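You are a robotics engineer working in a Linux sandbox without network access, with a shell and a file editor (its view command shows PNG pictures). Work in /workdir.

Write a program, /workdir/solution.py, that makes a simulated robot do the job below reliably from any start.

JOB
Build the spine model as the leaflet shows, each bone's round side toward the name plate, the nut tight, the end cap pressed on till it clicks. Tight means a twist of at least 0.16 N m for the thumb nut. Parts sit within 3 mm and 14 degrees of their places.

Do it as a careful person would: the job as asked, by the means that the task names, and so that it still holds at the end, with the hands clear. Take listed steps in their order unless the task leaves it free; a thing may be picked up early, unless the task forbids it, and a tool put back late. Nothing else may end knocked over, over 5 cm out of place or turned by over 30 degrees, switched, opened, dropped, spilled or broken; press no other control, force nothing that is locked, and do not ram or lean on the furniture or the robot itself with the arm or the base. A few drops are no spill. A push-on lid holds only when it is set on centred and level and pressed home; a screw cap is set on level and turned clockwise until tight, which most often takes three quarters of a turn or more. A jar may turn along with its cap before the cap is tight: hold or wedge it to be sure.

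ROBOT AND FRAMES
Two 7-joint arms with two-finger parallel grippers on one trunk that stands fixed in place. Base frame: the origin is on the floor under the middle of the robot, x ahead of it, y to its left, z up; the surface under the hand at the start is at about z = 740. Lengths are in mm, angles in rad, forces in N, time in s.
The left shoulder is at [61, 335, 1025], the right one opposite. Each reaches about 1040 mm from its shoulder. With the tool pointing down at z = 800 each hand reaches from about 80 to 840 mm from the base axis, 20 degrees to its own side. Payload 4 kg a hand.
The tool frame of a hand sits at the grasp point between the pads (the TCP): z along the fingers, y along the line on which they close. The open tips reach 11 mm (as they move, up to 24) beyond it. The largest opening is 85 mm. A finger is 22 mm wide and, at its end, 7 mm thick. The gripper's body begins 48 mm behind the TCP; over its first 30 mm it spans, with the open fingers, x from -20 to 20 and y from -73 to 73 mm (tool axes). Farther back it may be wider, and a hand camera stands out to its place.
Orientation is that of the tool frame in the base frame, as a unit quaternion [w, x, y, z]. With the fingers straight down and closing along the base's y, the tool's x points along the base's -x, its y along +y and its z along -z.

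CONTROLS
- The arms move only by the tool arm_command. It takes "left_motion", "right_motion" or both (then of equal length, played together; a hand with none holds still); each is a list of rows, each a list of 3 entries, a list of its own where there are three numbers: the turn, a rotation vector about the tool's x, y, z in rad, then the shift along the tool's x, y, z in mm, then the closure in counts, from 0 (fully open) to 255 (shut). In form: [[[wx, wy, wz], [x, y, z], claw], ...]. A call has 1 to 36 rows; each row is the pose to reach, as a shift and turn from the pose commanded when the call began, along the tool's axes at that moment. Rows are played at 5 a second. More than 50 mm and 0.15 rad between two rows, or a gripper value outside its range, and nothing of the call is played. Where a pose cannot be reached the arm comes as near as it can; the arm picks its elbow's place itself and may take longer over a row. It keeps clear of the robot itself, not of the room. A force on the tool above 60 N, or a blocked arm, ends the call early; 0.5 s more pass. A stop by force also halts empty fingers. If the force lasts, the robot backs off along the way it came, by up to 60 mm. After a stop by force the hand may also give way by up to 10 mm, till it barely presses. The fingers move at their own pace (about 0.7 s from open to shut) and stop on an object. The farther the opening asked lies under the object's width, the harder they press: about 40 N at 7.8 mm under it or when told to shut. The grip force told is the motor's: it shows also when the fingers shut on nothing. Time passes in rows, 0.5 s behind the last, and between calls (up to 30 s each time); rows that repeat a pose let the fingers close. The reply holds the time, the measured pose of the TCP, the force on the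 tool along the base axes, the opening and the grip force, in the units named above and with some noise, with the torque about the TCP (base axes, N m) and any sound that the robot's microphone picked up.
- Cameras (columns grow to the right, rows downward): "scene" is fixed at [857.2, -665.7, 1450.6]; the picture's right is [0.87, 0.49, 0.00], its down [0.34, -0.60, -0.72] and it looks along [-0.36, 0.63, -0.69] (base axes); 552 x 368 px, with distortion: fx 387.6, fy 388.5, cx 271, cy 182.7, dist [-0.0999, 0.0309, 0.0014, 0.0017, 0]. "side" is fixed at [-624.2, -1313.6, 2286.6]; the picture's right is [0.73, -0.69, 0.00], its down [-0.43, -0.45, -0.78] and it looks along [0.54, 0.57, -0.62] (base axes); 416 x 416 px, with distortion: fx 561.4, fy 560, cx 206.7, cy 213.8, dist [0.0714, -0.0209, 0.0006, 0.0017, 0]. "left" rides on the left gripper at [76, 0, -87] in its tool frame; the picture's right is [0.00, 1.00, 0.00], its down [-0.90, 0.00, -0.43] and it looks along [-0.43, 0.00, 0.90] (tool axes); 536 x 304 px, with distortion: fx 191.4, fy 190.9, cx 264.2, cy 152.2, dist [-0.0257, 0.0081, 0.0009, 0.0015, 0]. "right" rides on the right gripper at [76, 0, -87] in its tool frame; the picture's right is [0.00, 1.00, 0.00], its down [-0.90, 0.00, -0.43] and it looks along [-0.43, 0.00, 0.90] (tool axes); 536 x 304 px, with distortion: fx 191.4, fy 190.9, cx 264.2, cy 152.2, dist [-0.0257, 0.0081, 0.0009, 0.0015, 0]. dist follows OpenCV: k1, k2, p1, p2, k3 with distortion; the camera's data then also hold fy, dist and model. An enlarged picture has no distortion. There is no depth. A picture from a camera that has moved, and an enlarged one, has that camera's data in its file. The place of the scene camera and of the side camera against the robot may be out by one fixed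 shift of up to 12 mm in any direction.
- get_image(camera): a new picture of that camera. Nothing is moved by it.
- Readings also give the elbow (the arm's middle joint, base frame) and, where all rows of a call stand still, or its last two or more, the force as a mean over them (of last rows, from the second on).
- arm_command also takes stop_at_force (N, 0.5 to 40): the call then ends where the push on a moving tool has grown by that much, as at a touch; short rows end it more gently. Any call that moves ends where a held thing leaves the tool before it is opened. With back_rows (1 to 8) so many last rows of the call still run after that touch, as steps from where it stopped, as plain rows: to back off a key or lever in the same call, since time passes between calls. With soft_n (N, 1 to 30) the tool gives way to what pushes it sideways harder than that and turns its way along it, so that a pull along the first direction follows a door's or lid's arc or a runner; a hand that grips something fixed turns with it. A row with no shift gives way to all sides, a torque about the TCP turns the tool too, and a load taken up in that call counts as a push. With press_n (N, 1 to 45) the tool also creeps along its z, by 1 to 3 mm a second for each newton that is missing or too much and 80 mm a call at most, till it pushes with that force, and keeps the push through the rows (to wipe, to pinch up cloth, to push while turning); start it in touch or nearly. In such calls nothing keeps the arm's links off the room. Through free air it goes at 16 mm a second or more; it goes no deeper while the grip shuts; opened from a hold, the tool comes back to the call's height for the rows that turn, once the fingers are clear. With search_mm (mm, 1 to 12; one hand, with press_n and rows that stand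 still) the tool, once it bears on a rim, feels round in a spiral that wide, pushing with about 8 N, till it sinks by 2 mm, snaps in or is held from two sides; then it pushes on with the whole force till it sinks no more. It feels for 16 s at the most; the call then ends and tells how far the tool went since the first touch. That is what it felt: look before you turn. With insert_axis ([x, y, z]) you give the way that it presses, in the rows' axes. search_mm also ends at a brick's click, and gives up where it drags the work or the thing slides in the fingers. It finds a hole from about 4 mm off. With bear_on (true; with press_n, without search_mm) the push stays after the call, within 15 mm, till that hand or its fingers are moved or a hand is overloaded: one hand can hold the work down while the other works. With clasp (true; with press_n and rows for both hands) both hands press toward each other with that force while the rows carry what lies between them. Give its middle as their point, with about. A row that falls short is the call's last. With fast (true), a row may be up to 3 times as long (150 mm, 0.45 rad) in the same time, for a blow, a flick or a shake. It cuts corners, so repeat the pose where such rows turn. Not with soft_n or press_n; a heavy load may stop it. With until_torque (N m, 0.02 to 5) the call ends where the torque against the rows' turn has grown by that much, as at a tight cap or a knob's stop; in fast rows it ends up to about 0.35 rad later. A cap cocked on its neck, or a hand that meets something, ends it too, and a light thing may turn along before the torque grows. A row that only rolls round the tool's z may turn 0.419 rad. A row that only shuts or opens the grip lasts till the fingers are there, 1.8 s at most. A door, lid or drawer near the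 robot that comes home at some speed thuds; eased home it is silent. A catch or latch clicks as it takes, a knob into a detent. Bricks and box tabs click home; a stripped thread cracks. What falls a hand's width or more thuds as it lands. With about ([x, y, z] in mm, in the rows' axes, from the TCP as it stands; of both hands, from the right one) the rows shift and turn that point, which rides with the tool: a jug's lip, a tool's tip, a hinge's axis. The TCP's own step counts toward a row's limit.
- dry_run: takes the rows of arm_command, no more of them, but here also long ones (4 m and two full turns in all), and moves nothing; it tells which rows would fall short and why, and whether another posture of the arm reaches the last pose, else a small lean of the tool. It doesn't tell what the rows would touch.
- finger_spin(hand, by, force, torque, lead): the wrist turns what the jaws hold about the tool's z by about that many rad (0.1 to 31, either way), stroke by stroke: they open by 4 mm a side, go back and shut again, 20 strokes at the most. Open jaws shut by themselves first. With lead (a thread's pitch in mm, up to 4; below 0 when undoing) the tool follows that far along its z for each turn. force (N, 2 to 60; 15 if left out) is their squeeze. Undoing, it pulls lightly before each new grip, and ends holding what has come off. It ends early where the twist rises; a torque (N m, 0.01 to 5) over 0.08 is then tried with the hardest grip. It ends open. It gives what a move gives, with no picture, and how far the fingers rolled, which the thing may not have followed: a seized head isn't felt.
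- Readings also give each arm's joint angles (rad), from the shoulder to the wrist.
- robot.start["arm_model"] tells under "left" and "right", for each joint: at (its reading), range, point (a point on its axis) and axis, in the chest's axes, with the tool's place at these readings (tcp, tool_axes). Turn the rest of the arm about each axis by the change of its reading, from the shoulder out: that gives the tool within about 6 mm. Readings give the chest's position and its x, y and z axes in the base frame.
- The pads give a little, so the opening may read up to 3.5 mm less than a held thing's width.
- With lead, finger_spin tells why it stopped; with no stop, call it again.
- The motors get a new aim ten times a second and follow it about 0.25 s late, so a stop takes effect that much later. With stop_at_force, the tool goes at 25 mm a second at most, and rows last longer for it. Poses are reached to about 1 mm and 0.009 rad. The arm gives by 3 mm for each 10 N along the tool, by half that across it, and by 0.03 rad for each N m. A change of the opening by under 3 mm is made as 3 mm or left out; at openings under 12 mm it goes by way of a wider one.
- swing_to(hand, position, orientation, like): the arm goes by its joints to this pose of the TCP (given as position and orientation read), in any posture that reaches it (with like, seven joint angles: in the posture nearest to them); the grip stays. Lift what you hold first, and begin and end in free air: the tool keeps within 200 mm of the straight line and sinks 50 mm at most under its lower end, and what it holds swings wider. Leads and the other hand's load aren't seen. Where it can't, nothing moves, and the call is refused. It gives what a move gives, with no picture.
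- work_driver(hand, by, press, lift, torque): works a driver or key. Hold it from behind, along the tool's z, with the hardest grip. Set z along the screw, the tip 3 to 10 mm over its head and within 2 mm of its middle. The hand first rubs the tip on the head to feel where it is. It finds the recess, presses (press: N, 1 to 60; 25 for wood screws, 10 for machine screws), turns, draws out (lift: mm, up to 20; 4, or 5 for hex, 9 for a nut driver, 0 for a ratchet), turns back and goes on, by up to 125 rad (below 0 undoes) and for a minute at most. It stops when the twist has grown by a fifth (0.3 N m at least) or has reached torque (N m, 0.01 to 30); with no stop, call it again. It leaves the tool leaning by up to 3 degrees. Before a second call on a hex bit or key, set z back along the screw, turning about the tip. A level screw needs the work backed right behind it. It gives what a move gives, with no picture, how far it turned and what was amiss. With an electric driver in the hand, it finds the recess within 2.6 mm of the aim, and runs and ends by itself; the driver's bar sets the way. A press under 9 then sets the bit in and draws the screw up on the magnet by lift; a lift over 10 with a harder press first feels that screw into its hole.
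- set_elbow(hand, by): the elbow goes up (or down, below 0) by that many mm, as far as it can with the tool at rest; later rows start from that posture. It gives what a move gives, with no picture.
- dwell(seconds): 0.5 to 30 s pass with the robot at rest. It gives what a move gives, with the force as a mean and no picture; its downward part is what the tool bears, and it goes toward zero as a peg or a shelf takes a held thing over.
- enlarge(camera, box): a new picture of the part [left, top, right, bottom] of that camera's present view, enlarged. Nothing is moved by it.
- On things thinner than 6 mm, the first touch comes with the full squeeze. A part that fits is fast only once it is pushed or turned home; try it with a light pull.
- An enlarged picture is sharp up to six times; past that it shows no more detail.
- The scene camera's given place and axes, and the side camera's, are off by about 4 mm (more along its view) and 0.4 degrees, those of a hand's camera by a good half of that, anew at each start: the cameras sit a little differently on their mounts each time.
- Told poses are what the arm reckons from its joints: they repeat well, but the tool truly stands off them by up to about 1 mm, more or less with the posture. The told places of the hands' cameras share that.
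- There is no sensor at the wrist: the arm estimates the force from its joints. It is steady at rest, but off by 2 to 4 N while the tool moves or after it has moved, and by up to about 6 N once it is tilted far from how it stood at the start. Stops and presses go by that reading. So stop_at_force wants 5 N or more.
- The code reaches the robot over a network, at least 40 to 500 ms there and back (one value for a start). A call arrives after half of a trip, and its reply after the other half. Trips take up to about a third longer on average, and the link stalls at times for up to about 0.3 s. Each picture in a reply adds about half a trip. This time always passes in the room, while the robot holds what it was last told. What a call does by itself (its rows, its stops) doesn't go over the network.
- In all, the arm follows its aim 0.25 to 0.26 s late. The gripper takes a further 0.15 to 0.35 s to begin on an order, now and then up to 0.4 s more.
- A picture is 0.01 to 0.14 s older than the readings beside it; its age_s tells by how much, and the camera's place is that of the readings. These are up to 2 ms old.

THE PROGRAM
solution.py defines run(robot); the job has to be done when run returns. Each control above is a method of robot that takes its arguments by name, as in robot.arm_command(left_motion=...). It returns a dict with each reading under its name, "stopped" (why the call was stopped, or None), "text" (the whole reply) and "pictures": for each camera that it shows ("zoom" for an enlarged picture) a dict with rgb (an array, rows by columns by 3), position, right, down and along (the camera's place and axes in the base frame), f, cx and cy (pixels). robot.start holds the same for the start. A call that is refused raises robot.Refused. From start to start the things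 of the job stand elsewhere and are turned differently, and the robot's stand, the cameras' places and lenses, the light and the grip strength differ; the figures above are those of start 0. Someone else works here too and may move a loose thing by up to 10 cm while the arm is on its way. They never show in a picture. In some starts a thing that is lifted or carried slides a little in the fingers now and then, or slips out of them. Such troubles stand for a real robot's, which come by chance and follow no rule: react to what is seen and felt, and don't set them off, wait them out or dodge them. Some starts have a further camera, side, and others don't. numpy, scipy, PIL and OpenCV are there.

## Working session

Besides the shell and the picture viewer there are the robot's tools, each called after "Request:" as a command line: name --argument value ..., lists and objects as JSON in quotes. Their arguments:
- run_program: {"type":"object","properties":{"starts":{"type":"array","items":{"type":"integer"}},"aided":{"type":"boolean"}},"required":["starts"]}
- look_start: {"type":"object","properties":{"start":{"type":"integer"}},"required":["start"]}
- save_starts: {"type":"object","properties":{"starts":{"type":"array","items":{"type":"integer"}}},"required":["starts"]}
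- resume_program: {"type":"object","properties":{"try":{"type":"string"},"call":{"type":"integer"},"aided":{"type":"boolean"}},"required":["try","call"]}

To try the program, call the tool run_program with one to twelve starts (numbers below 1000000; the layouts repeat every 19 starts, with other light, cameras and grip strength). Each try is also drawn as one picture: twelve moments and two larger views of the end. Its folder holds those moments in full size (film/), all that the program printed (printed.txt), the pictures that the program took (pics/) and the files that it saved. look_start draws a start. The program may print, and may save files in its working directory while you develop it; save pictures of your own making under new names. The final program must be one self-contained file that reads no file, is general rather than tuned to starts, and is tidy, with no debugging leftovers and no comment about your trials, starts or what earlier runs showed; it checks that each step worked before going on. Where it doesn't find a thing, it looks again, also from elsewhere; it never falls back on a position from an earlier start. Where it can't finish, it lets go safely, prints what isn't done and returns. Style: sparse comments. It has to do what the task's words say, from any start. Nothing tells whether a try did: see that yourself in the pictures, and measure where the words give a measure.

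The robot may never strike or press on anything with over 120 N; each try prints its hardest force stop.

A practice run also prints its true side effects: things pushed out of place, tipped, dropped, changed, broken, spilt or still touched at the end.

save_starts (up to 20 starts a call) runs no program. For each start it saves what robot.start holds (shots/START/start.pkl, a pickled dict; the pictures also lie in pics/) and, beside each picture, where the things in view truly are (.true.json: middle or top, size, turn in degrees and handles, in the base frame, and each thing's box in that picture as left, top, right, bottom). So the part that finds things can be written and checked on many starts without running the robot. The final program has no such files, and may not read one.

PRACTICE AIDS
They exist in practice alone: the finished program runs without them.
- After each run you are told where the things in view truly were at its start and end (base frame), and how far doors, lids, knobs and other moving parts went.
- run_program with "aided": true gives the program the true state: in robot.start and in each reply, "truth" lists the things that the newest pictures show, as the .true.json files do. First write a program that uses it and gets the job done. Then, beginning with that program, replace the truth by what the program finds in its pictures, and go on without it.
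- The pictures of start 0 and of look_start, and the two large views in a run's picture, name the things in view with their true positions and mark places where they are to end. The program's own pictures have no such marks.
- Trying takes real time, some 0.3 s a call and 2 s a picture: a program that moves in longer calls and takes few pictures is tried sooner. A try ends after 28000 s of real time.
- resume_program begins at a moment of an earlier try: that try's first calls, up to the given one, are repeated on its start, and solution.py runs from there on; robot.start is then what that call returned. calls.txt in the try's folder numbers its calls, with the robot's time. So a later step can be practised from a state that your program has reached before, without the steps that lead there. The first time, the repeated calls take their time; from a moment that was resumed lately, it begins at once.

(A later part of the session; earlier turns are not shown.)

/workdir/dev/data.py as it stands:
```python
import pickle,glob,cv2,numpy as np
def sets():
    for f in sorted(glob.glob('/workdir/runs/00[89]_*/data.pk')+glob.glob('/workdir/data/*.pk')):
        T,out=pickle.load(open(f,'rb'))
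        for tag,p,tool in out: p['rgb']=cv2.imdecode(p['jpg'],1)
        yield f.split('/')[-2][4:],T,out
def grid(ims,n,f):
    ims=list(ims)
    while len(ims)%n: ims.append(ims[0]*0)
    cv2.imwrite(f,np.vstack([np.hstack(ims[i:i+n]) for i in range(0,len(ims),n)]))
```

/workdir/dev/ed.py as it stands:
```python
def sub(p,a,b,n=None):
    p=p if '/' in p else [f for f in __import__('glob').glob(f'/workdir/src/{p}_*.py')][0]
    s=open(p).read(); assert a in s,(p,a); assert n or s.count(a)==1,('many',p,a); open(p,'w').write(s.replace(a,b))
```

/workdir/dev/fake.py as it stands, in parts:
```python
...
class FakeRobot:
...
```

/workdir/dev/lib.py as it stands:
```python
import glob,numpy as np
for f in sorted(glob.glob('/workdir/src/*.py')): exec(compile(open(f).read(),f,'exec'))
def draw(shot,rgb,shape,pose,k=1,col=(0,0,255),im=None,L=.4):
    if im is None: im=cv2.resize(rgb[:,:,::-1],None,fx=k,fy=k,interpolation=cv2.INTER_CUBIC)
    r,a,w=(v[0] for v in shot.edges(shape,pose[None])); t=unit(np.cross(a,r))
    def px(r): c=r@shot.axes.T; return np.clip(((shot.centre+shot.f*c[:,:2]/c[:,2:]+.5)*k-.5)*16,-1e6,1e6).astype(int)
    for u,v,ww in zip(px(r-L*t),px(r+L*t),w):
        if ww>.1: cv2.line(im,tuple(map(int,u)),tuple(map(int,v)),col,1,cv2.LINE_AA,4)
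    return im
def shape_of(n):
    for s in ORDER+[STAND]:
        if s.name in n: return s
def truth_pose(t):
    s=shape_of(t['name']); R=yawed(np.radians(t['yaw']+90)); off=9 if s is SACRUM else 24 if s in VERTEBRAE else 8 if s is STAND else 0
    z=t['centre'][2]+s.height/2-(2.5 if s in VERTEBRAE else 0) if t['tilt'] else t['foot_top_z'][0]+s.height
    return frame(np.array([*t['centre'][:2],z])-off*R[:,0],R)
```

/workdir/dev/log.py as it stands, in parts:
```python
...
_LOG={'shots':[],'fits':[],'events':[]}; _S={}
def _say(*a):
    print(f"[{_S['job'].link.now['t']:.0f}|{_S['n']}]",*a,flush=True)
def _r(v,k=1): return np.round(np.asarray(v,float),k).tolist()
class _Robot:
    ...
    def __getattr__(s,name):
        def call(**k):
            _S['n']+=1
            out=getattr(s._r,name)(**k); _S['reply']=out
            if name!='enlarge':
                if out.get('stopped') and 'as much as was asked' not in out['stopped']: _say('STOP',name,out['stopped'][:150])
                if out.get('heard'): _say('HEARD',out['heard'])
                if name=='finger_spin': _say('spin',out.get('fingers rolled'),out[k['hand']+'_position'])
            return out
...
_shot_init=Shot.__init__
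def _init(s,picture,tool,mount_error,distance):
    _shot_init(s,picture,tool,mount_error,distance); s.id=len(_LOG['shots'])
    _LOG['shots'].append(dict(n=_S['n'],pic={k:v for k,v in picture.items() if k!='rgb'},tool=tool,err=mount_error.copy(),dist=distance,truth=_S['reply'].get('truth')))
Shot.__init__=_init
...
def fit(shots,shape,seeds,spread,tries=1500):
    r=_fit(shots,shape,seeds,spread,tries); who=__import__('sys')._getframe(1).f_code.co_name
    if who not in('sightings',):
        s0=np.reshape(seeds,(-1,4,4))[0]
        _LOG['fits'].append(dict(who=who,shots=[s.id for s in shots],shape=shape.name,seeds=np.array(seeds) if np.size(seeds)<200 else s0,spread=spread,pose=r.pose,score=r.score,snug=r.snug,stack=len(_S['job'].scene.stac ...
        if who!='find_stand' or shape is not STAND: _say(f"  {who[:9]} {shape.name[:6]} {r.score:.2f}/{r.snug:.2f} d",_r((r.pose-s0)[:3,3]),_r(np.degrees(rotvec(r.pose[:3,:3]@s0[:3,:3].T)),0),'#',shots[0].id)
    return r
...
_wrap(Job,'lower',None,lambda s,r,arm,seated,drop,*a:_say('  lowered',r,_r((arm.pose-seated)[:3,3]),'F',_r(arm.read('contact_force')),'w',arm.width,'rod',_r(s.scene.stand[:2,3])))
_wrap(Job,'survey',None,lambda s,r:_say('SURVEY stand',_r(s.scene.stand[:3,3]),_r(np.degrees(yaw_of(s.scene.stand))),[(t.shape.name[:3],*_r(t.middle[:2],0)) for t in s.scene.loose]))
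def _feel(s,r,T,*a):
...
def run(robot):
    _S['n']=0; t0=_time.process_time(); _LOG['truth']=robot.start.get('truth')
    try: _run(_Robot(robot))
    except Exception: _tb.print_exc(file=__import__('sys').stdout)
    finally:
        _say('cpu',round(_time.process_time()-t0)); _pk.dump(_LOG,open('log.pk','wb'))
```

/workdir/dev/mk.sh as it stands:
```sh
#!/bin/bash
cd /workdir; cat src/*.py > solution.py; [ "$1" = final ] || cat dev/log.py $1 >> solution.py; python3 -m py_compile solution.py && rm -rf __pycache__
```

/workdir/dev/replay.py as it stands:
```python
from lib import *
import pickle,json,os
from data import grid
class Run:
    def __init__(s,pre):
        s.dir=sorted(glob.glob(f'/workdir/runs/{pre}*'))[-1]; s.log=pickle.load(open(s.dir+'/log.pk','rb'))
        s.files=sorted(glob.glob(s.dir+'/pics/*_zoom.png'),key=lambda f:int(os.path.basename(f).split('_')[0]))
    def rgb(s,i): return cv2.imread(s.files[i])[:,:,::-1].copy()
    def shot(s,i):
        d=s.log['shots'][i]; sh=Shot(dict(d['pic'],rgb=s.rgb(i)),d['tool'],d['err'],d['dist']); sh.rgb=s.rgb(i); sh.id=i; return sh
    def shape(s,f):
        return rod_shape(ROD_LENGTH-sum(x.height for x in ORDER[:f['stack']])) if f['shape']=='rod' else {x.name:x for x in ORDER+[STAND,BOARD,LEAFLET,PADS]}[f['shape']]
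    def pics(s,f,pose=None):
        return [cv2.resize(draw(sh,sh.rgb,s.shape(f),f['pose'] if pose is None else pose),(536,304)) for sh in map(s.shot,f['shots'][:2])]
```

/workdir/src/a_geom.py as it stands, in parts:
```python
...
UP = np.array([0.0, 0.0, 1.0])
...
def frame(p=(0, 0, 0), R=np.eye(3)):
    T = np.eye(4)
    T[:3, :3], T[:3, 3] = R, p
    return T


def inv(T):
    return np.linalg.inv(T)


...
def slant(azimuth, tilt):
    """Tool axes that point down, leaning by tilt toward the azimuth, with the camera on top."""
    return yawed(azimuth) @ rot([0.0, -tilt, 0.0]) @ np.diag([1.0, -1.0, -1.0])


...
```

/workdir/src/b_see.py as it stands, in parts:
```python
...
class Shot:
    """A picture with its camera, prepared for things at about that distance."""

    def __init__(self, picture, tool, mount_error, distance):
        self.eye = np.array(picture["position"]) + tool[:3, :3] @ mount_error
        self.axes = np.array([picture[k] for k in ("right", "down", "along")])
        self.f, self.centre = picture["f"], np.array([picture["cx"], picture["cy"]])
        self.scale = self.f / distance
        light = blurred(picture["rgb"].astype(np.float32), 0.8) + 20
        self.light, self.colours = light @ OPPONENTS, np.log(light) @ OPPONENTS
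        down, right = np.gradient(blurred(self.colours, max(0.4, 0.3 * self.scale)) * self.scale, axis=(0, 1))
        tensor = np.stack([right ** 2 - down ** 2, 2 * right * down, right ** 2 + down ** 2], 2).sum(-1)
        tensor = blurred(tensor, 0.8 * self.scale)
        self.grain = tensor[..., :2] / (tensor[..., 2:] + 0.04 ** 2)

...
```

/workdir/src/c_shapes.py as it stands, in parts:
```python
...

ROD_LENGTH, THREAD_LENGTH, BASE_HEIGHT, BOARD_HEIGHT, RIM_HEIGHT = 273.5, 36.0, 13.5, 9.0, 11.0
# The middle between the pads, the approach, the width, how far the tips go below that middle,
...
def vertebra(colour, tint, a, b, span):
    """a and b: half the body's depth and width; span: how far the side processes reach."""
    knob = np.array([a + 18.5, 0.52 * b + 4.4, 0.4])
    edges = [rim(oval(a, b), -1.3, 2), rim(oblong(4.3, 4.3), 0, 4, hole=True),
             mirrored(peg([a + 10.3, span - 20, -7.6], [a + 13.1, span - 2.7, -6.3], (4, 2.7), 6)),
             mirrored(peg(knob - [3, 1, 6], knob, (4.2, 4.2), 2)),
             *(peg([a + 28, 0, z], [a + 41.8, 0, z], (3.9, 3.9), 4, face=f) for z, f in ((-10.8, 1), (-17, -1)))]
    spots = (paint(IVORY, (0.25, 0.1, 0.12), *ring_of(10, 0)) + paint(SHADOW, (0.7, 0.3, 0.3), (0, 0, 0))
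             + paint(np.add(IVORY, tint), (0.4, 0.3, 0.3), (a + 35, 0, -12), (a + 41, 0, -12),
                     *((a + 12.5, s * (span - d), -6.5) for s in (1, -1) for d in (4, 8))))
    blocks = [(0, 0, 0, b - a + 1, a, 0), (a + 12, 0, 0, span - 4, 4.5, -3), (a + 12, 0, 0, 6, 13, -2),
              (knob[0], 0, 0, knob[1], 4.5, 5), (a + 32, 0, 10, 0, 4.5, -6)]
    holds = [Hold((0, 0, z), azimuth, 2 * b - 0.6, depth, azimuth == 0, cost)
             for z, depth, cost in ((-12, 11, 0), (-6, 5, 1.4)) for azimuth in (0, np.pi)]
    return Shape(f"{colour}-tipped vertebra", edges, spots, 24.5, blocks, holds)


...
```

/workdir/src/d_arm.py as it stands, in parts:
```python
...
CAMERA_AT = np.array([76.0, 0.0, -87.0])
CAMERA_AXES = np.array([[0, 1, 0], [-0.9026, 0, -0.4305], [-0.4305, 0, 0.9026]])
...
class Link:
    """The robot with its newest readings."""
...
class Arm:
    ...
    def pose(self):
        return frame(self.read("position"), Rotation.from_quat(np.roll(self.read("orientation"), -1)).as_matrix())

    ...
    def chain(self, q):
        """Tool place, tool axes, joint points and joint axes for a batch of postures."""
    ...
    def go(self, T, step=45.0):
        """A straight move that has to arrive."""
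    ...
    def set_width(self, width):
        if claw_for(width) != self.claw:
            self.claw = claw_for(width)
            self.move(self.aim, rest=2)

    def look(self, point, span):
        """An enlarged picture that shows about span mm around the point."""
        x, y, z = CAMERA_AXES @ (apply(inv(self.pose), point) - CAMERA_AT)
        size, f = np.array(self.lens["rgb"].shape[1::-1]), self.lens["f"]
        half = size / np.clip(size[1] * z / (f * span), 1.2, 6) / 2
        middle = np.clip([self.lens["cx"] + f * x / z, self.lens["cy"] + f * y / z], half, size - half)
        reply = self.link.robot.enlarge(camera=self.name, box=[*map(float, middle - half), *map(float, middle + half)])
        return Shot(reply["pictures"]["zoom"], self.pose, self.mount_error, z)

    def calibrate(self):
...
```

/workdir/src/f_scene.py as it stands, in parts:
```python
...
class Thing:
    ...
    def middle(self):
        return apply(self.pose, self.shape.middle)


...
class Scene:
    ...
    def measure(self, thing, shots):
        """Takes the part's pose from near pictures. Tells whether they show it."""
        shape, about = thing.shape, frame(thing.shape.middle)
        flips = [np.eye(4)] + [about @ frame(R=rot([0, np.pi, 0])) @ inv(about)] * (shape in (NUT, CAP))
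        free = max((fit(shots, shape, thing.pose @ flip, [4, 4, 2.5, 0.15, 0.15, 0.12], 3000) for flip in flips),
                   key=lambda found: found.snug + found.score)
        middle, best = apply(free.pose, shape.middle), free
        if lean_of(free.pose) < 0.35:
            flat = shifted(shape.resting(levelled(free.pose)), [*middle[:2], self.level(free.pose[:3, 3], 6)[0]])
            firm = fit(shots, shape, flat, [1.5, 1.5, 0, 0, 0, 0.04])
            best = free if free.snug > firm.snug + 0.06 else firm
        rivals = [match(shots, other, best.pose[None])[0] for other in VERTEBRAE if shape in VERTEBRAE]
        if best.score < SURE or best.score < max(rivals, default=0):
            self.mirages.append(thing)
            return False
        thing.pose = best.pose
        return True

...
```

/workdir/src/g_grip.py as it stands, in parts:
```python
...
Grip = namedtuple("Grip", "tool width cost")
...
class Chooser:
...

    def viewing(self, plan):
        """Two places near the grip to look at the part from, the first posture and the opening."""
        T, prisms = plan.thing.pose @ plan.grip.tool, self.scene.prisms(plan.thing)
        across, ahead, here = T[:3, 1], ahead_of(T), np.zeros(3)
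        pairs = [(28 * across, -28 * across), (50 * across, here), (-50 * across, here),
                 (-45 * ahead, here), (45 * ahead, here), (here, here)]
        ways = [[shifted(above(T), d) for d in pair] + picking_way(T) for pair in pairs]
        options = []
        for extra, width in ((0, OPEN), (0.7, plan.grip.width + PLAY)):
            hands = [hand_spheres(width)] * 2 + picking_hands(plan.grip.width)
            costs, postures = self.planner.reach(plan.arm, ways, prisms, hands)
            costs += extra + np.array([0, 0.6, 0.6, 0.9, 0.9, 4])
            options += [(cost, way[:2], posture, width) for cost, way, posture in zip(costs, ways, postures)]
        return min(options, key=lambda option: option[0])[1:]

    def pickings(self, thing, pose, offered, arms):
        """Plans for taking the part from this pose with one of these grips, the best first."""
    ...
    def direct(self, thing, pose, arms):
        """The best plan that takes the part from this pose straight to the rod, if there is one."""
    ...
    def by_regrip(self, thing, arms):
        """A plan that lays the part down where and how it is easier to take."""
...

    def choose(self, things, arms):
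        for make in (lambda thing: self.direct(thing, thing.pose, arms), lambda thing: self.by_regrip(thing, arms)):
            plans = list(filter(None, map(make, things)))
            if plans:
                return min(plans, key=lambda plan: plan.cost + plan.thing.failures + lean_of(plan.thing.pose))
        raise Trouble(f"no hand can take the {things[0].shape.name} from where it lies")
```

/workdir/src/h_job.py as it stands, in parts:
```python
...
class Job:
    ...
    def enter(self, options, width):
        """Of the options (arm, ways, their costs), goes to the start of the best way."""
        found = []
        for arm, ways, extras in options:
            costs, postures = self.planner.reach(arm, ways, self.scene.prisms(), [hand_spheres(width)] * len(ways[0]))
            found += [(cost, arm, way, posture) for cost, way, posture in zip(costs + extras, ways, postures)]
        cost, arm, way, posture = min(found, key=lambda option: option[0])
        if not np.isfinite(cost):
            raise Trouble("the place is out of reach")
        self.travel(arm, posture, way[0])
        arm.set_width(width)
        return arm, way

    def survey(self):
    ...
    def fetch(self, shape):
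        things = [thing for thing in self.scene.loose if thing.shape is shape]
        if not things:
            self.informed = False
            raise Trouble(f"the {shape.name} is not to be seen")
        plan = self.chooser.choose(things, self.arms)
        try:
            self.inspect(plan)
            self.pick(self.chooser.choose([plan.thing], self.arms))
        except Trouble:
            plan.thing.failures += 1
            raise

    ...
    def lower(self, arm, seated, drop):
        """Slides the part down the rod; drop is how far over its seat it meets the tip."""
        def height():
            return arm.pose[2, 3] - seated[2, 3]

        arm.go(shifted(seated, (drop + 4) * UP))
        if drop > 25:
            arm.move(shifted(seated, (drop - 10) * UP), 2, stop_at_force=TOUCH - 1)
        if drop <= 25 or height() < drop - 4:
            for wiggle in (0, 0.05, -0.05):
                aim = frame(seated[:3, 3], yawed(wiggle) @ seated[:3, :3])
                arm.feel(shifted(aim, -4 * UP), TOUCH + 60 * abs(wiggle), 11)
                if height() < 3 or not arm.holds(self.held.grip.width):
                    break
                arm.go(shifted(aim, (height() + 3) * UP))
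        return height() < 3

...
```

```bash
cd /workdir && dev/py - <<'E'
from ed import *
sub('b','''    def __init__(self, picture, tool, mount_error, distance):
        self.eye = np.array(picture["position"]) + tool[:3, :3] @ mount_error
        self.axes''','''    def __init__(self, picture, eye, distance):
        self.eye = eye
        self.axes''')
sub('d','''        reply = self.link.robot.enlarge(camera=self.name, box=[*map(float, middle - half), *map(float, middle + half)])
        return Shot(reply["pictures"]["zoom"], self.pose, self.mount_error, z)
''','''        box = np.r_[middle - half, middle + half].tolist()
        picture = self.link.robot.enlarge(camera=self.name, box=box)["pictures"]["zoom"]
        tool_axes = np.array([picture[k] for k in ("right", "down", "along")]).T @ CAMERA_AXES
        return Shot(picture, self.pose[:3, 3] + tool_axes @ (CAMERA_AT + self.mount_error), z)
''')
sub('c',"edges, spots, 24.5, blocks","edges, spots, 25.0, blocks")
sub('c',"273.5, 36.0, 13.5, 9.0, 11.0","273.0, 36.0, 14.0, 9.0, 11.0")
sub('h',"height() < 3 or not","height() < 4 or not")
sub('h',"return height() < 3","return height() < 4")
sub('h','''        arm.set_width(width)
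        return arm, way''','''        arm.set_width(width)
        arm.go(way[0])
        return arm, way''')
sub('h','''        plan = self.chooser.choose(things, self.arms)
        try:
''','''        plan = self.chooser.choose(things, self.arms, roughly=True)
        try:
''')
sub('g','''    def viewing(self, plan):
        """Two places near the grip to look at the part from, the first posture and the opening."""
        T, prisms = plan.thing.pose @ plan.grip.tool, self.scene.prisms(plan.thing)
''','''    def viewing(self, plan):
        """Two places near the grip to look at the part from, the first posture and the opening."""
        T, prisms = plan.thing.pose @ plan.grip.tool, self.scene.prisms(plan.thing)
''')
sub('g','''    def choose(self, things, arms):
        for make in (lambda thing: self.direct(thing, thing.pose, arms), lambda thing: self.by_regrip(thing, arms)):
            plans = list(filter(None, map(make, things)))
''','''    def only_to_look(self, thing, arms):
        """A plan with a grip in the air, which brings a hand near enough for a good look."""
        poses = [frame(thing.middle + 40 * UP, slant(k * np.pi / 4, pitch)) for k in range(8) for pitch in (0.3, 0.7)]
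        plans = self.pickings(thing, thing.pose, [Grip(inv(thing.pose) @ T, 50.0, 0) for T in poses], arms)
        return plans[0] if plans else None

    def choose(self, things, arms, roughly=False):
        ways = [lambda thing, arms: self.direct(thing, thing.pose, arms), self.by_regrip] + [self.only_to_look] * roughly
        for make in ways:
            plans = list(filter(None, (make(thing, arms) for thing in things)))
''')
sub('f','''        free = max((fit(shots, shape, thing.pose @ flip, [4, 4, 2.5, 0.15, 0.15, 0.12], 3000) for flip in flips),
                   key=lambda found: found.snug + found.score)
''','''        free = max([fit(shots, shape, thing.pose @ flip, [4, 4, 2.5, 0.15, 0.15, 0.12], 3000) for flip in flips],
                   key=lambda found: found.snug + found.score)
''')
sub('dev/log.py','''def _init(s,picture,tool,mount_error,distance):
    _shot_init(s,picture,tool,mount_error,distance)''','''def _init(s,picture,eye,distance):
    _shot_init(s,picture,eye,distance)''')
sub('dev/log.py',"tool=tool,err=mount_error.copy(),","eye=eye,")
sub('dev/log.py',"            out=getattr(s._r,name)(**k); _S['reply']=out\n","""            try: out=getattr(s._r,name)(**k)
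            except s.Refused as e:
                n=_S['job'].link.now; _LOG['events'].append(('refused',name,k,{x:n[x] for x in n if 'joint' in x},str(e))); raise
            if name=='swing_to':
                n=_S['job'].link.now; _LOG['events'].append(('swung',name,k,{x:n[x] for x in n if 'joint' in x},out[k['hand']+'_joint angles'],out['t']-n['t']))
            _S['reply']=out
""")
sub('dev/log.py',"def _r(v,k=1): return np.round(np.asarray(v,float),k).tolist()","def _r(v,k=1): return '('+' '.join(f'{x+0:g}' for x in np.round(np.asarray(v,float).ravel(),k))+')'")
sub('dev/log.py',"[(t.shape.name[:3],*_r(t.middle[:2],0)) for t in s.scene.loose]","' '.join(t.shape.name[:3]+_r(t.middle[:2],0) for t in s.scene.loose)")
sub('dev/log.py',"        _say('cpu',round(_time.process_time()-t0)); _pk.dump(_LOG,open('log.pk','wb'))","""        _LOG['end']=_S['reply'].get('truth'); _pk.dump(_LOG,open('log.pk','wb')); open('log.txt','w').write(''.join(_S['lines']))
        _print('calls',_S['n'],'cpu',round(_time.process_time()-t0),'troubles',sum('Trouble' in l for l in _S['lines']),'|',_S['lines'][-1][:200])""")
sub('dev/log.py',"_S={}\n","_S={'lines':[]}\n_print=print\ndef print(*a,**k): _S['lines'].append(' '.join(map(str,a))+'\\n')\n")
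sub('dev/log.py',"_tb.print_exc(file=__import__('sys').stdout)","print(_tb.format_exc()); _print(_tb.format_exc()[-600:])")
sub('dev/replay.py',"d['tool'],d['err'],d['dist']","d['eye'],d['dist']")
E
dev/mk.sh
```

```text
(no output)
```

Request:
run_program --starts '[0,8,9,18]'

```text
start 0: the program ran to its end; ended at 349 s after 243 calls; force stops 0; side effects: spine red is still touched; picture: runs/020_start0/film.png
truly, at the start (base frame, mm): sacrum middle [689.0, -113.0, 780.0], turned -104.0 degrees; spinal disc middle [346.0, -101.0, 744.0], turned -173.0 degrees; red-tipped vertebra middle [711.0, 190.0, 764.0], turned 22.0 degrees; spinal disc middle [392.0, -204.0, 744.0], turned 44.0 degrees; yellow-tipped vertebra middle [752.0, -263.0, 764.0], turned -99.0 degrees; spinal disc middle [451.0, -281.0, 750.0], turned -83.0 degrees; green-tipped vertebra middle [573.0, 159.0, 764.0], turned 180.0 degrees; spinal disc middle [443.0, 23.0, 749.0], turned 121.0 degrees; blue-tipped vertebra middle [436.0, 171.0, 755.0], turned -28.0 degrees; spinal disc middle [521.0, -222.0, 753.0], turned -80.0 degrees; purple-tipped vertebra middle [636.0, 351.0, 764.0], turned -90.0 degrees; spinal disc middle [552.0, -293.0, 753.0], turned -62.0 degrees; steel collar middle [756.0, -161.0, 753.0], turned -145.0 degrees; thumb nut middle [731.0, 39.0, 755.0], turned 15.0 degrees; end cap middle [735.0, 83.0, 757.0], turned 32.0 degrees; spine stand middle [560.0, 17.0, 892.0], turned -90.0 degrees
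truly, at the end (base frame, mm): sacrum middle [559.0, 18.0, 794.0], turned -89.0 degrees; spinal disc middle [346.0, -101.0, 744.0], turned -173.0 degrees; red-tipped vertebra middle [318.0, -340.0, 1075.0], turned 90.0 degrees; spinal disc middle [392.0, -204.0, 744.0], turned 44.0 degrees; yellow-tipped vertebra middle [752.0, -263.0, 764.0], turned -99.0 degrees; spinal disc middle [451.0, -281.0, 750.0], turned -83.0 degrees; green-tipped vertebra middle [573.0, 159.0, 764.0], turned 180.0 degrees; spinal disc middle [443.0, 23.0, 749.0], turned 121.0 degrees; blue-tipped vertebra middle [436.0, 171.0, 755.0], turned -28.0 degrees; spinal disc middle [552.0, 18.0, 827.0], turned -90.0 degrees; purple-tipped vertebra middle [636.0, 351.0, 764.0], turned -90.0 degrees; spinal disc middle [552.0, -293.0, 753.0], turned -62.0 degrees; steel collar middle [756.0, -161.0, 753.0], turned -145.0 degrees; thumb nut middle [731.0, 39.0, 755.0], turned 15.0 degrees; end cap middle [735.0, 83.0, 757.0], turned 32.0 degrees
calls 243 cpu 34 troubles 26 | The end cap has not clicked.

start 8: the program ran to its end; ended at 1222 s after 779 calls; force stops 0; side effects: none; picture: runs/020_start8/film.png
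truly, at the start (base frame, mm): sacrum middle [677.0, -137.0, 780.0], turned -82.0 degrees; spinal disc middle [495.0, -101.0, 753.0], turned 119.0 degrees; red-tipped vertebra middle [703.0, 162.0, 764.0], turned -170.0 degrees; spinal disc middle [390.0, -206.0, 744.0], turned -109.0 degrees; yellow-tipped vertebra middle [670.0, -299.0, 764.0], turned -96.0 degrees; spinal disc middle [469.0, -272.0, 753.0], turned -121.0 degrees; green-tipped vertebra middle [367.0, 197.0, 755.0], turned 87.0 degrees; spinal disc middle [565.0, -118.0, 753.0], turned -94.0 degrees; blue-tipped vertebra middle [572.0, 264.0, 764.0], turned 101.0 degrees; spinal disc middle [565.0, -200.0, 753.0], turned -81.0 degrees; purple-tipped vertebra middle [683.0, 293.0, 764.0], turned -79.0 degrees; spinal disc middle [530.0, -417.0, 744.0], turned -141.0 degrees; steel collar middle [741.0, 62.0, 753.0], turned 87.0 degrees; thumb nut middle [767.0, -82.0, 752.0], turned 120.0 degrees; end cap middle [749.0, 16.0, 757.0], turned -177.0 degrees; spine stand middle [560.0, 17.0, 892.0], turned -90.0 degrees
truly, at the end (base frame, mm): sacrum middle [560.0, 17.0, 794.0], turned -89.0 degrees; spinal disc middle [552.0, 17.0, 861.0], turned 90.0 degrees; red-tipped vertebra middle [575.0, 17.0, 847.0], turned -90.0 degrees; spinal disc middle [552.0, 17.0, 929.0], turned -90.0 degrees; yellow-tipped vertebra middle [576.0, 17.0, 881.0], turned -90.0 degrees; spinal disc middle [552.0, 17.0, 895.0], turned -90.0 degrees; green-tipped vertebra middle [576.0, 17.0, 915.0], turned -90.0 degrees; spinal disc middle [552.0, 17.0, 827.0], turned -90.0 degrees; blue-tipped vertebra middle [575.0, 17.0, 949.0], turned -90.0 degrees; spinal disc middle [552.0, 17.0, 997.0], turned -89.0 degrees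; purple-tipped vertebra middle [576.0, 17.0, 982.0], turned -90.0 degrees; spinal disc middle [552.0, 17.0, 963.0], turned -90.0 degrees; steel collar middle [552.0, 17.0, 1006.0], turned 82.0 degrees; thumb nut middle [767.0, -82.0, 752.0], turned 120.0 degrees; end cap middle [749.0, 16.0, 757.0], turned -177.0 degrees
calls 779 cpu 84 troubles 36 | The end cap has not clicked.

start 9: the program ran to its end; ended at 1107 s after 742 calls; force stops 0; side effects: none; picture: runs/020_start9/film.png
truly, at the start (base frame, mm): sacrum middle [677.0, -187.0, 780.0], turned -82.0 degrees; spinal disc middle [396.0, -97.0, 744.0], turned 97.0 degrees; red-tipped vertebra middle [734.0, 151.0, 764.0], turned -4.0 degrees; spinal disc middle [393.0, -256.0, 744.0], turned 143.0 degrees; yellow-tipped vertebra middle [673.0, -328.0, 764.0], turned -163.0 degrees; spinal disc middle [430.0, -367.0, 744.0], turned -4.0 degrees; green-tipped vertebra middle [426.0, 57.0, 755.0], turned 0.0 degrees; spinal disc middle [531.0, -164.0, 753.0], turned 153.0 degrees; blue-tipped vertebra middle [540.0, 218.0, 764.0], turned 20.0 degrees; spinal disc middle [571.0, -277.0, 753.0], turned 49.0 degrees; purple-tipped vertebra middle [678.0, 261.0, 764.0], turned -80.0 degrees; spinal disc middle [559.0, -459.0, 744.0], turned 134.0 degrees; steel collar middle [704.0, -23.0, 753.0], turned -41.0 degrees; thumb nut middle [743.0, -141.0, 755.0], turned -126.0 degrees; end cap middle [772.0, 14.0, 747.0], turned 92.0 degrees; spine stand middle [560.0, -33.0, 892.0], turned -90.0 degrees
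truly, at the end (base frame, mm): sacrum middle [506.0, 6.0, 794.0], turned -103.0 degrees; spinal disc middle [399.0, -80.0, 744.0], turned 103.0 degrees; red-tipped vertebra middle [522.0, 2.0, 847.0], turned -103.0 degrees; spinal disc middle [500.0, 7.0, 861.0], turned 77.0 degrees; yellow-tipped vertebra middle [522.0, 2.0, 881.0], turned -103.0 degrees; spinal disc middle [430.0, -367.0, 744.0], turned -4.0 degrees; green-tipped vertebra middle [522.0, 3.0, 915.0], turned -102.0 degrees; spinal disc middle [499.0, 8.0, 827.0], turned 76.0 degrees; blue-tipped vertebra middle [540.0, 205.0, 764.0], turned 30.0 degrees; spinal disc middle [499.0, 8.0, 895.0], turned -103.0 degrees; purple-tipped vertebra middle [678.0, 261.0, 764.0], turned -80.0 degrees; spinal disc middle [499.0, 7.0, 929.0], turned -101.0 degrees; steel collar middle [704.0, -23.0, 753.0], turned -41.0 degrees; thumb nut middle [743.0, -141.0, 755.0], turned -126.0 degrees; end cap middle [772.0, 14.0, 747.0], turned 92.0 degrees
calls 742 cpu 116 troubles 27 | The end cap has not clicked.

start 18: the program ran to its end; ended at 1099 s after 567 calls; force stops 0; side effects: none; picture: runs/020_start18/film.png
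truly, at the start (base frame, mm): sacrum middle [727.0, -237.0, 780.0], turned -82.0 degrees; spinal disc middle [456.0, -174.0, 744.0], turned -165.0 degrees; red-tipped vertebra middle [748.0, 42.0, 764.0], turned -162.0 degrees; spinal disc middle [545.0, -300.0, 753.0], turned -97.0 degrees; yellow-tipped vertebra middle [720.0, -409.0, 764.0], turned -97.0 degrees; spinal disc middle [451.0, -314.0, 744.0], turned -47.0 degrees; green-tipped vertebra middle [494.0, 75.0, 759.0], turned 10.0 degrees; spinal disc middle [615.0, -218.0, 753.0], turned -94.0 degrees; blue-tipped vertebra middle [473.0, -66.0, 759.0], turned -86.0 degrees; spinal disc middle [548.0, -383.0, 753.0], turned -128.0 degrees; purple-tipped vertebra middle [696.0, 191.0, 764.0], turned -9.0 degrees; spinal disc middle [552.0, -489.0, 744.0], turned 118.0 degrees; steel collar middle [726.0, -120.0, 753.0], turned 26.0 degrees; thumb nut middle [807.0, -195.0, 755.0], turned -116.0 degrees; end cap middle [721.0, -78.0, 757.0], turned -23.0 degrees; spine stand middle [610.0, -83.0, 892.0], turned -90.0 degrees
truly, at the end (base frame, mm): sacrum middle [609.0, -83.0, 794.0], turned -89.0 degrees; spinal disc middle [602.0, -83.0, 827.0], turned -89.0 degrees; red-tipped vertebra middle [625.0, -83.0, 847.0], turned -89.0 degrees; spinal disc middle [602.0, -82.0, 963.0], turned -89.0 degrees; yellow-tipped vertebra middle [625.0, -82.0, 881.0], turned -89.0 degrees; spinal disc middle [602.0, -83.0, 929.0], turned 92.0 degrees; green-tipped vertebra middle [625.0, -82.0, 915.0], turned -88.0 degrees; spinal disc middle [602.0, -82.0, 895.0], turned -89.0 degrees; blue-tipped vertebra middle [625.0, -82.0, 949.0], turned -88.0 degrees; spinal disc middle [602.0, -83.0, 861.0], turned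 -89.0 degrees; purple-tipped vertebra middle [625.0, -82.0, 982.0], turned -89.0 degrees; spinal disc middle [602.0, -82.0, 997.0], turned 91.0 degrees; steel collar middle [602.0, -83.0, 1006.0], turned 27.0 degrees; thumb nut middle [602.0, -83.0, 1018.0], turned -76.0 degrees; end cap middle [602.0, -83.0, 1035.0], turned -23.0 degrees
calls 567 cpu 48 troubles 1 | The spine model is built.
```

```bash
cd /workdir && cat > dev/ev.sh <<'E'
#!/bin/bash
# events of a try, without routine fits
grep -vE "^\[[0-9|]+\]   (calib|<listc|measure|pick|held|find_|in_hand|mount|touch|lowered True)" /workdir/runs/$1*/log.txt | cut -c1-${2:-130} | uniq -c | sed 's/^ *1 //; s/-tipped vertebra//'
E
chmod +x dev/ev.sh; for s in 0 8 9; do echo == $s; dev/ev.sh 020_start$s | head -60; done
```

```text
== 0
[29|37] SURVEY stand (553.4 17.6 763) (0.8) gre(573 159) red(711 190) blu(436 171) yel(754 -264) dis(523 -223) dis(554 -294) dis(4
[57|43] PICK sacrum right pitch 45 w 29.6 at (688.5 -112.8 778.7) lean 0 
[105|72] PICK disc right pitch 52 w 34.0 at (520.9 -221.9 752.6) lean 1 
[153|102] PICK red left pitch 15 w 50.8 at (711 189.7 761.5) lean 0 ASIDE
[193|125] PICK red right pitch 52 w 50.8 at (690.5 226.7 761.5) lean 0 
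      3 Trouble: swing_to was refused: it found no way there; nothing moved.
[225|148] PICK red right pitch 52 w 50.8 at (690.8 227.6 761.5) lean 0 
      3 Trouble: swing_to was refused: it found no way there; nothing moved.
[255|170] PICK red right pitch 52 w 50.8 at (691.1 228.1 759.7) lean 0 
      3 Trouble: swing_to was refused: it found no way there; nothing moved.
[289|193] PICK red right pitch 52 w 50.8 at (689.6 226.9 761.5) lean 0 
      3 Trouble: swing_to was refused: it found no way there; nothing moved.
[322|217] PICK red right pitch 52 w 50.8 at (690 227.5 761.5) lean 0 
     14 Trouble: swing_to was refused: it found no way there; nothing moved.
Not on the rod: red, disc, yellow-tipped vertebra, disc, green-tipped vertebra, disc, blue-tipped vertebra, disc, 
The thumb nut is not tight.
The end cap has not clicked.
== 8
[31|37] SURVEY stand (552.5 19.6 763) (0.2) gre(367 198) blu(573 265) red(703 163) pur(683 293) yel(670 -298) dis(530 -415) dis(49
[58|43] PICK sacrum right pitch 45 w 29.6 at (677.2 -136 778.7) lean 0 
[104|71] PICK disc right pitch 52 w 34.0 at (565.2 -117.5 753.5) lean 0 
[154|101] PICK red left pitch 52 w 50.8 at (703 162.4 761.5) lean 0 
[212|134] PICK disc left pitch 52 w 47.0 at (495.5 -100.4 753.5) lean 0 
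[263|166] PICK yellow left pitch 52 w 48.6 at (671 -299 761.5) lean 0 
[310|196] PICK disc left pitch 52 w 47.0 at (469.7 -271.6 753.5) lean 0 
[366|229] PICK green left pitch 45 w 46.4 at (367.1 197.5 752.5) lean 0 
[414|259] PICK disc left pitch 30 w 47.0 at (390.7 -206 744.5) lean 0 
[461|290] PICK blue left pitch 30 w 43.6 at (572.2 264.5 760.3) lean 1 
[520|324] PICK disc left pitch 45 w 47.0 at (530.7 -416.6 744.5) lean 0 
[566|356] PICK purple left pitch 30 w 40.4 at (682.3 292.7 761.5) lean 0 
[607|385] PICK disc left pitch 15 w 47.0 at (565.2 -199.5 753.5) lean 0 
[649|416] PICK steel collar left pitch 15 w 22 at (741 62.3 753.5) lean 0 
[712|453] PICK thumb nut right pitch 57 w 29.5 at (739.1 -349.7 773.5) lean 87 
Trouble: the fingers did not close properly on the thumb nut.
[733|467] PICK thumb nut right pitch 63 w 29.5 at (735.4 -347.7 774.9) lean 93 
Trouble: the thumb nut is not between the fingers.
[759|482] PICK thumb nut right pitch 39 w 29.5 at (736.1 -344.1 774.1) lean 84 
Trouble: the thumb nut is not between the fingers.
[776|494] PICK thumb nut right pitch 53 w 29.5 at (739.3 -344.6 774.3) lean 83 
Trouble: the fingers did not close properly on the thumb nut.
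[798|508] PICK thumb nut right pitch 31 w 29.5 at (737.8 -350 771.5) lean 83 
Trouble: the thumb nut is not between the fingers.
[828|524] PICK thumb nut right pitch 63 w 29.5 at (740.2 -346.8 770.6) lean 93 
Trouble: the thumb nut is not between the fingers.
[856|539] PICK thumb nut right pitch 53 w 29.5 at (741.5 -344.6 769.5) lean 83 
Trouble: the fingers did not close properly on the thumb nut.
[876|553] PICK thumb nut right pitch 53 w 29.5 at (741.5 -344.6 769.3) lean 83 
Trouble: the fingers did not close properly on the thumb nut.
[895|567] PICK thumb nut right pitch 53 w 29.5 at (741.7 -344.6 769.4) lean 83 
Trouble: the fingers did not close properly on the thumb nut.
[915|581] PICK thumb nut right pitch 52 w 29.5 at (741.2 -344.6 770.6) lean 82 
Trouble: the fingers did not close properly on the thumb nut.
[936|595] PICK thumb nut right pitch 52 w 29.5 at (739.8 -349.1 767.7) lean 82 
Trouble: the thumb nut is not between the fingers.
[961|609] PICK thumb nut right pitch 65 w 29.5 at (742.6 -345.1 765.2) lean 80 
Trouble: the thumb nut is not between the fingers.
      6 Trouble: no hand can take the thumb nut from where it lies.
[1058|666] PICK thumb nut right pitch 56 w 29.5 at (743.2 -346.3 766.3) lean 101 
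Trouble: the thumb nut is not between the fingers.
[1088|682] PICK thumb nut right pitch 64 w 29.5 at (742.6 -344.8 765.6) lean 79 
Trouble: the thumb nut is not between the fingers.
     16 Trouble: no hand can take the thumb nut from where it lies.
Not on the rod: thumb nut, end cap
The thumb nut is not tight.
The end cap has not clicked.
== 9
[27|37] SURVEY stand (553.3 -36.1 763) (-0.8) red(734 150) yel(674 -329) blu(539 216) pur(676 260) dis(431 -367) sac(677 -188) dis
[55|43] PICK sacrum right pitch 45 w 29.6 at (677.2 -186.7 778.7) lean 0 
[65|50] STOP arm_command stopped in row 3 (right hand): the held thing left the tool; the commanded pose is now the measured one
Trouble: the right hand was stopped (stopped in row 3 (right hand): the held thing left the tool; the commanded pose is now the me
The sacrum slipped out of the fingers.
[111|91] SURVEY stand (552.1 -35.5 763) (0.1) blu(539 216) red(733 151) yel(673 -329) pur(676 260) dis(559 -460) dis(429 -368) dis
[140|98] PICK sacrum left pitch 45 w 29.6 at (684.4 -230.4 778.7) lean 0 
[192|129] PICK disc right pitch 52 w 47.0 at (571.8 -277.1 753.5) lean 0 
[206|138] STOP swing_to stopped (right hand): the held thing left the tool; the commanded pose is now the measured one
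[206|138] HEARD thud
Trouble: the right arm did not arrive (stopped (right hand): the held thing left the tool; the commanded pose is now the measured 
The disc slipped out of the fingers.
[249|178] SURVEY stand (552.7 -37.1 763) (-1.8) red(734 151) blu(540 216) yel(672 -330) pur(677 260) dis(430 -369) dis(530 -166) d
[274|184] PICK disc right pitch 52 w 47.0 at (530.5 -163.7 753.5) lean 0 
[340|221] PICK red right pitch 52 w 50.8 at (735.1 151.7 761.5) lean 0 
Trouble: swing_to was refused: it found no way there; nothing moved.
[390|254] PICK disc right pitch 52 w 34.0 at (395.8 -98.2 744.5) lean 0 
[399|261] STOP arm_command stopped in row 3 (right hand): the held thing left the tool; the commanded pose is now the measured one
Trouble: the right hand was stopped (stopped in row 3 (right hand): the held thing left the tool; the commanded pose is now the me
The disc slipped out of the fingers.
[438|300] SURVEY stand (551.9 -37.8 763) (-1.3) blu(540 216) yel(673 -330) pur(677 260) dis(615 -195) dis(430 -369) dis(558 -461) 
[458|305] PICK disc right pitch 52 w 34.0 at (392.1 -257 744.5) lean 0 
[499|334] PICK yellow right pitch 15 w 48.6 at (672.2 -328.1 761.5) lean 0 ASIDE
[539|356] PICK yellow right pitch 52 w 48.6 at (673.2 -329 761.5) lean 0 
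[589|387] PICK disc right pitch 52 w 34.0 at (617.1 -192.4 753.5) lean 0 
[640|421] PICK green right pitch 30 w 46.4 at (426 57 752.5) lean 0 
Trouble: the right hand cannot get there.
Trouble: the rod is not where it was seen.
[732|494] SURVEY stand (496.9 3.4 763) (-11.7) gre(390 81) blu(539 216) pur(676 260) dis(429 -369) dis(558 -461) dis(396 -84) thu(
[755|501] PICK green right pitch 45 w 46.4 at (390.8 83.5 752.5) lean 0 
[798|531] PICK disc right pitch 30 w 47.0 at (558.3 -459.3 744.5) lean 0 
[849|565] PICK blue right pitch 30 w 43.6 at (540.5 218.3 760.4) lean 1 
      3 Trouble: swing_to was refused: it found no way there; nothing moved.
[883|589] PICK blue right pitch 30 w 43.6 at (539.9 205.4 761.5) lean 0 
      3 Trouble: swing_to was refused: it found no way there; nothing moved.
[916|612] PICK blue right pitch 30 w 43.6 at (540.1 205.9 761.5) lean 0 
      3 Trouble: swing_to was refused: it found no way there; nothing moved.
[948|635] PICK blue right pitch 30 w 43.6 at (540.1 205.9 761.5) lean 0 
      3 Trouble: swing_to was refused: it found no way there; nothing moved.
[979|657] PICK blue right pitch 30 w 43.6 at (540.1 205.6 761.5) lean 0 
      3 Trouble: swing_to was refused: it found no way there; nothing moved.
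[1011|680] PICK blue right pitch 30 w 43.6 at (540.8 205.5 760.2) lean 1 
      3 Trouble: swing_to was refused: it found no way there; nothing moved.
[1044|703] PICK blue right pitch 30 w 43.6 at (539.7 205.3 761.5) lean 0 
      3 Trouble: swing_to was refused: it found no way there; nothing moved.
[1076|726] PICK blue right pitch 30 w 43.6 at (540.2 206.4 760.7) lean 0 
Not on the rod: blue, disc, purple-tipped vertebra, disc, steel collar, thumb nut, end cap
The thumb nut is not tight.
The end cap has not clicked.
```

```bash
cd /workdir && dev/py - <<'E'
from fake import *
from replay import Run
np.set_printoptions(suppress=True,linewidth=200,precision=2)
ok=[]
for s in (0,8,9,18):
    r=Run(f'020_start{s}'); link=Link(FakeRobot(s)); arms={n:Arm(link,n) for n in('left','right')}; last=None
    for e in r.log['events']:
        k=e[2]; a=arms[k['hand']]; q0=np.array(e[3][k['hand']+'_joint angles']); q1=np.array(k['like'])
        p=a.chain(np.linspace(q0,q1,30))[0]; sink=min(p[0,2],p[-1,2])-p[:,2].min()
        if e[0]=='refused':
            if last is None or np.abs(last-q1).max()>.05: print(s,k['hand'][0],q0,q1,'p',p[0].round(),p[-1].round(),'sink',round(sink),e[4][:40])
            last=q1
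        else: ok.append([sink,np.abs(q1-e[4]).max(),e[5],np.abs(q1-q0).max(),*q1])
ok=np.array(ok); print(len(ok),ok.max(0),ok.min(0),np.median(ok,0),np.percentile(ok[:,1],[90,97,99]),sep='\n')
E
```

```text
0 r [ 0.56  1.   -0.53  0.82 -0.76  0.39  1.24] [ 0.82  0.69 -0.31  1.26 -1.41 -0.29  1.3 ] p [ 608.  398. 1113.] [ 564.  344. 1140.] sink 0 it found no way there; nothing moved
0 r [ 0.56  1.   -0.53  0.82 -0.76  0.39  1.24] [ 0.72  0.71 -0.47  1.26 -1.34 -0.35  1.27] p [ 608.  398. 1113.] [ 574.  337. 1147.] sink 0 it found no way there; nothing moved
0 r [ 0.43  0.88 -0.28  1.   -0.93  0.26  1.4 ] [ 0.59  0.43 -0.03  1.31 -1.44 -0.34  1.32] p [ 762.  224. 1093.] [ 756.   29. 1317.] sink 0 it found no way there; nothing moved
0 r [ 0.43  0.88 -0.28  1.   -0.93  0.26  1.4 ] [ 0.74  0.63 -0.22  1.35 -1.47 -0.37  1.37] p [ 762.  224. 1093.] [ 648.  230. 1128.] sink 0 it found no way there; nothing moved
0 r [ 0.55  0.78 -0.25  1.02 -1.08  0.44  1.32] [ 0.79  0.58 -0.2   1.36 -1.54 -0.28  1.33] p [ 639.  308. 1166.] [ 596.  270. 1157.] sink 0 it found no way there; nothing moved
0 r [ 0.73  0.77 -0.15  1.27 -1.31 -0.03  1.34] [ 1.05  0.38 -0.15  1.7  -2.   -0.99  1.34] p [ 636.  294. 1056.] [ 476.   66. 1072.] sink 0 it found no way there; nothing moved
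0 r [ 0.73  0.77 -0.15  1.27 -1.31 -0.03  1.34] [ 0.93  1.2  -0.18  0.91 -1.84 -0.9   1.38] p [ 636.  294. 1056.] [660. 227. 833.] sink 0 it found no way there; nothing moved
9 r [ 0.55  0.84 -0.42  1.24 -0.98 -0.03  1.22] [ 0.95  0.32 -0.21  1.8  -1.97 -0.99  1.29] p [ 640.  300. 1047.] [ 478.   19. 1072.] sink 0 it found no way there; nothing moved
9 r [ 0.55  0.91 -0.46  1.03 -0.88  0.22  1.43] [ 0.63  0.71 -0.54  1.17 -1.6  -0.59  1.48] p [ 620.  359. 1090.] [ 648.  258. 1158.] sink 0 it found no way there; nothing moved
9 r [ 0.67  0.93 -0.2   0.91 -1.08  0.41  1.64] [ 0.85  0.69 -0.15  1.12 -1.82 -0.43  1.65] p [ 618.  378. 1087.] [ 652.  277. 1174.] sink 0 it found no way there; nothing moved
9 r [ 0.72  0.92 -0.05  0.92 -1.2   0.42  1.67] [ 0.87  0.68 -0.08  1.12 -1.89 -0.42  1.67] p [ 634.  369. 1085.] [ 662.  263. 1171.] sink 0 it found no way there; nothing moved
533
[28.86  0.44 24.1   1.16  2.72  1.51  2.31  2.38  2.93  1.88  2.9 ]
[ 0.    0.    0.8   0.   -1.59 -1.28 -2.03  0.38 -2.97 -1.89 -2.9 ]
[ 0.    0.02  2.7   0.62  0.25  0.8  -0.45  1.31 -0.89 -0.1   1.31]
[0.05 0.09 0.14]
```

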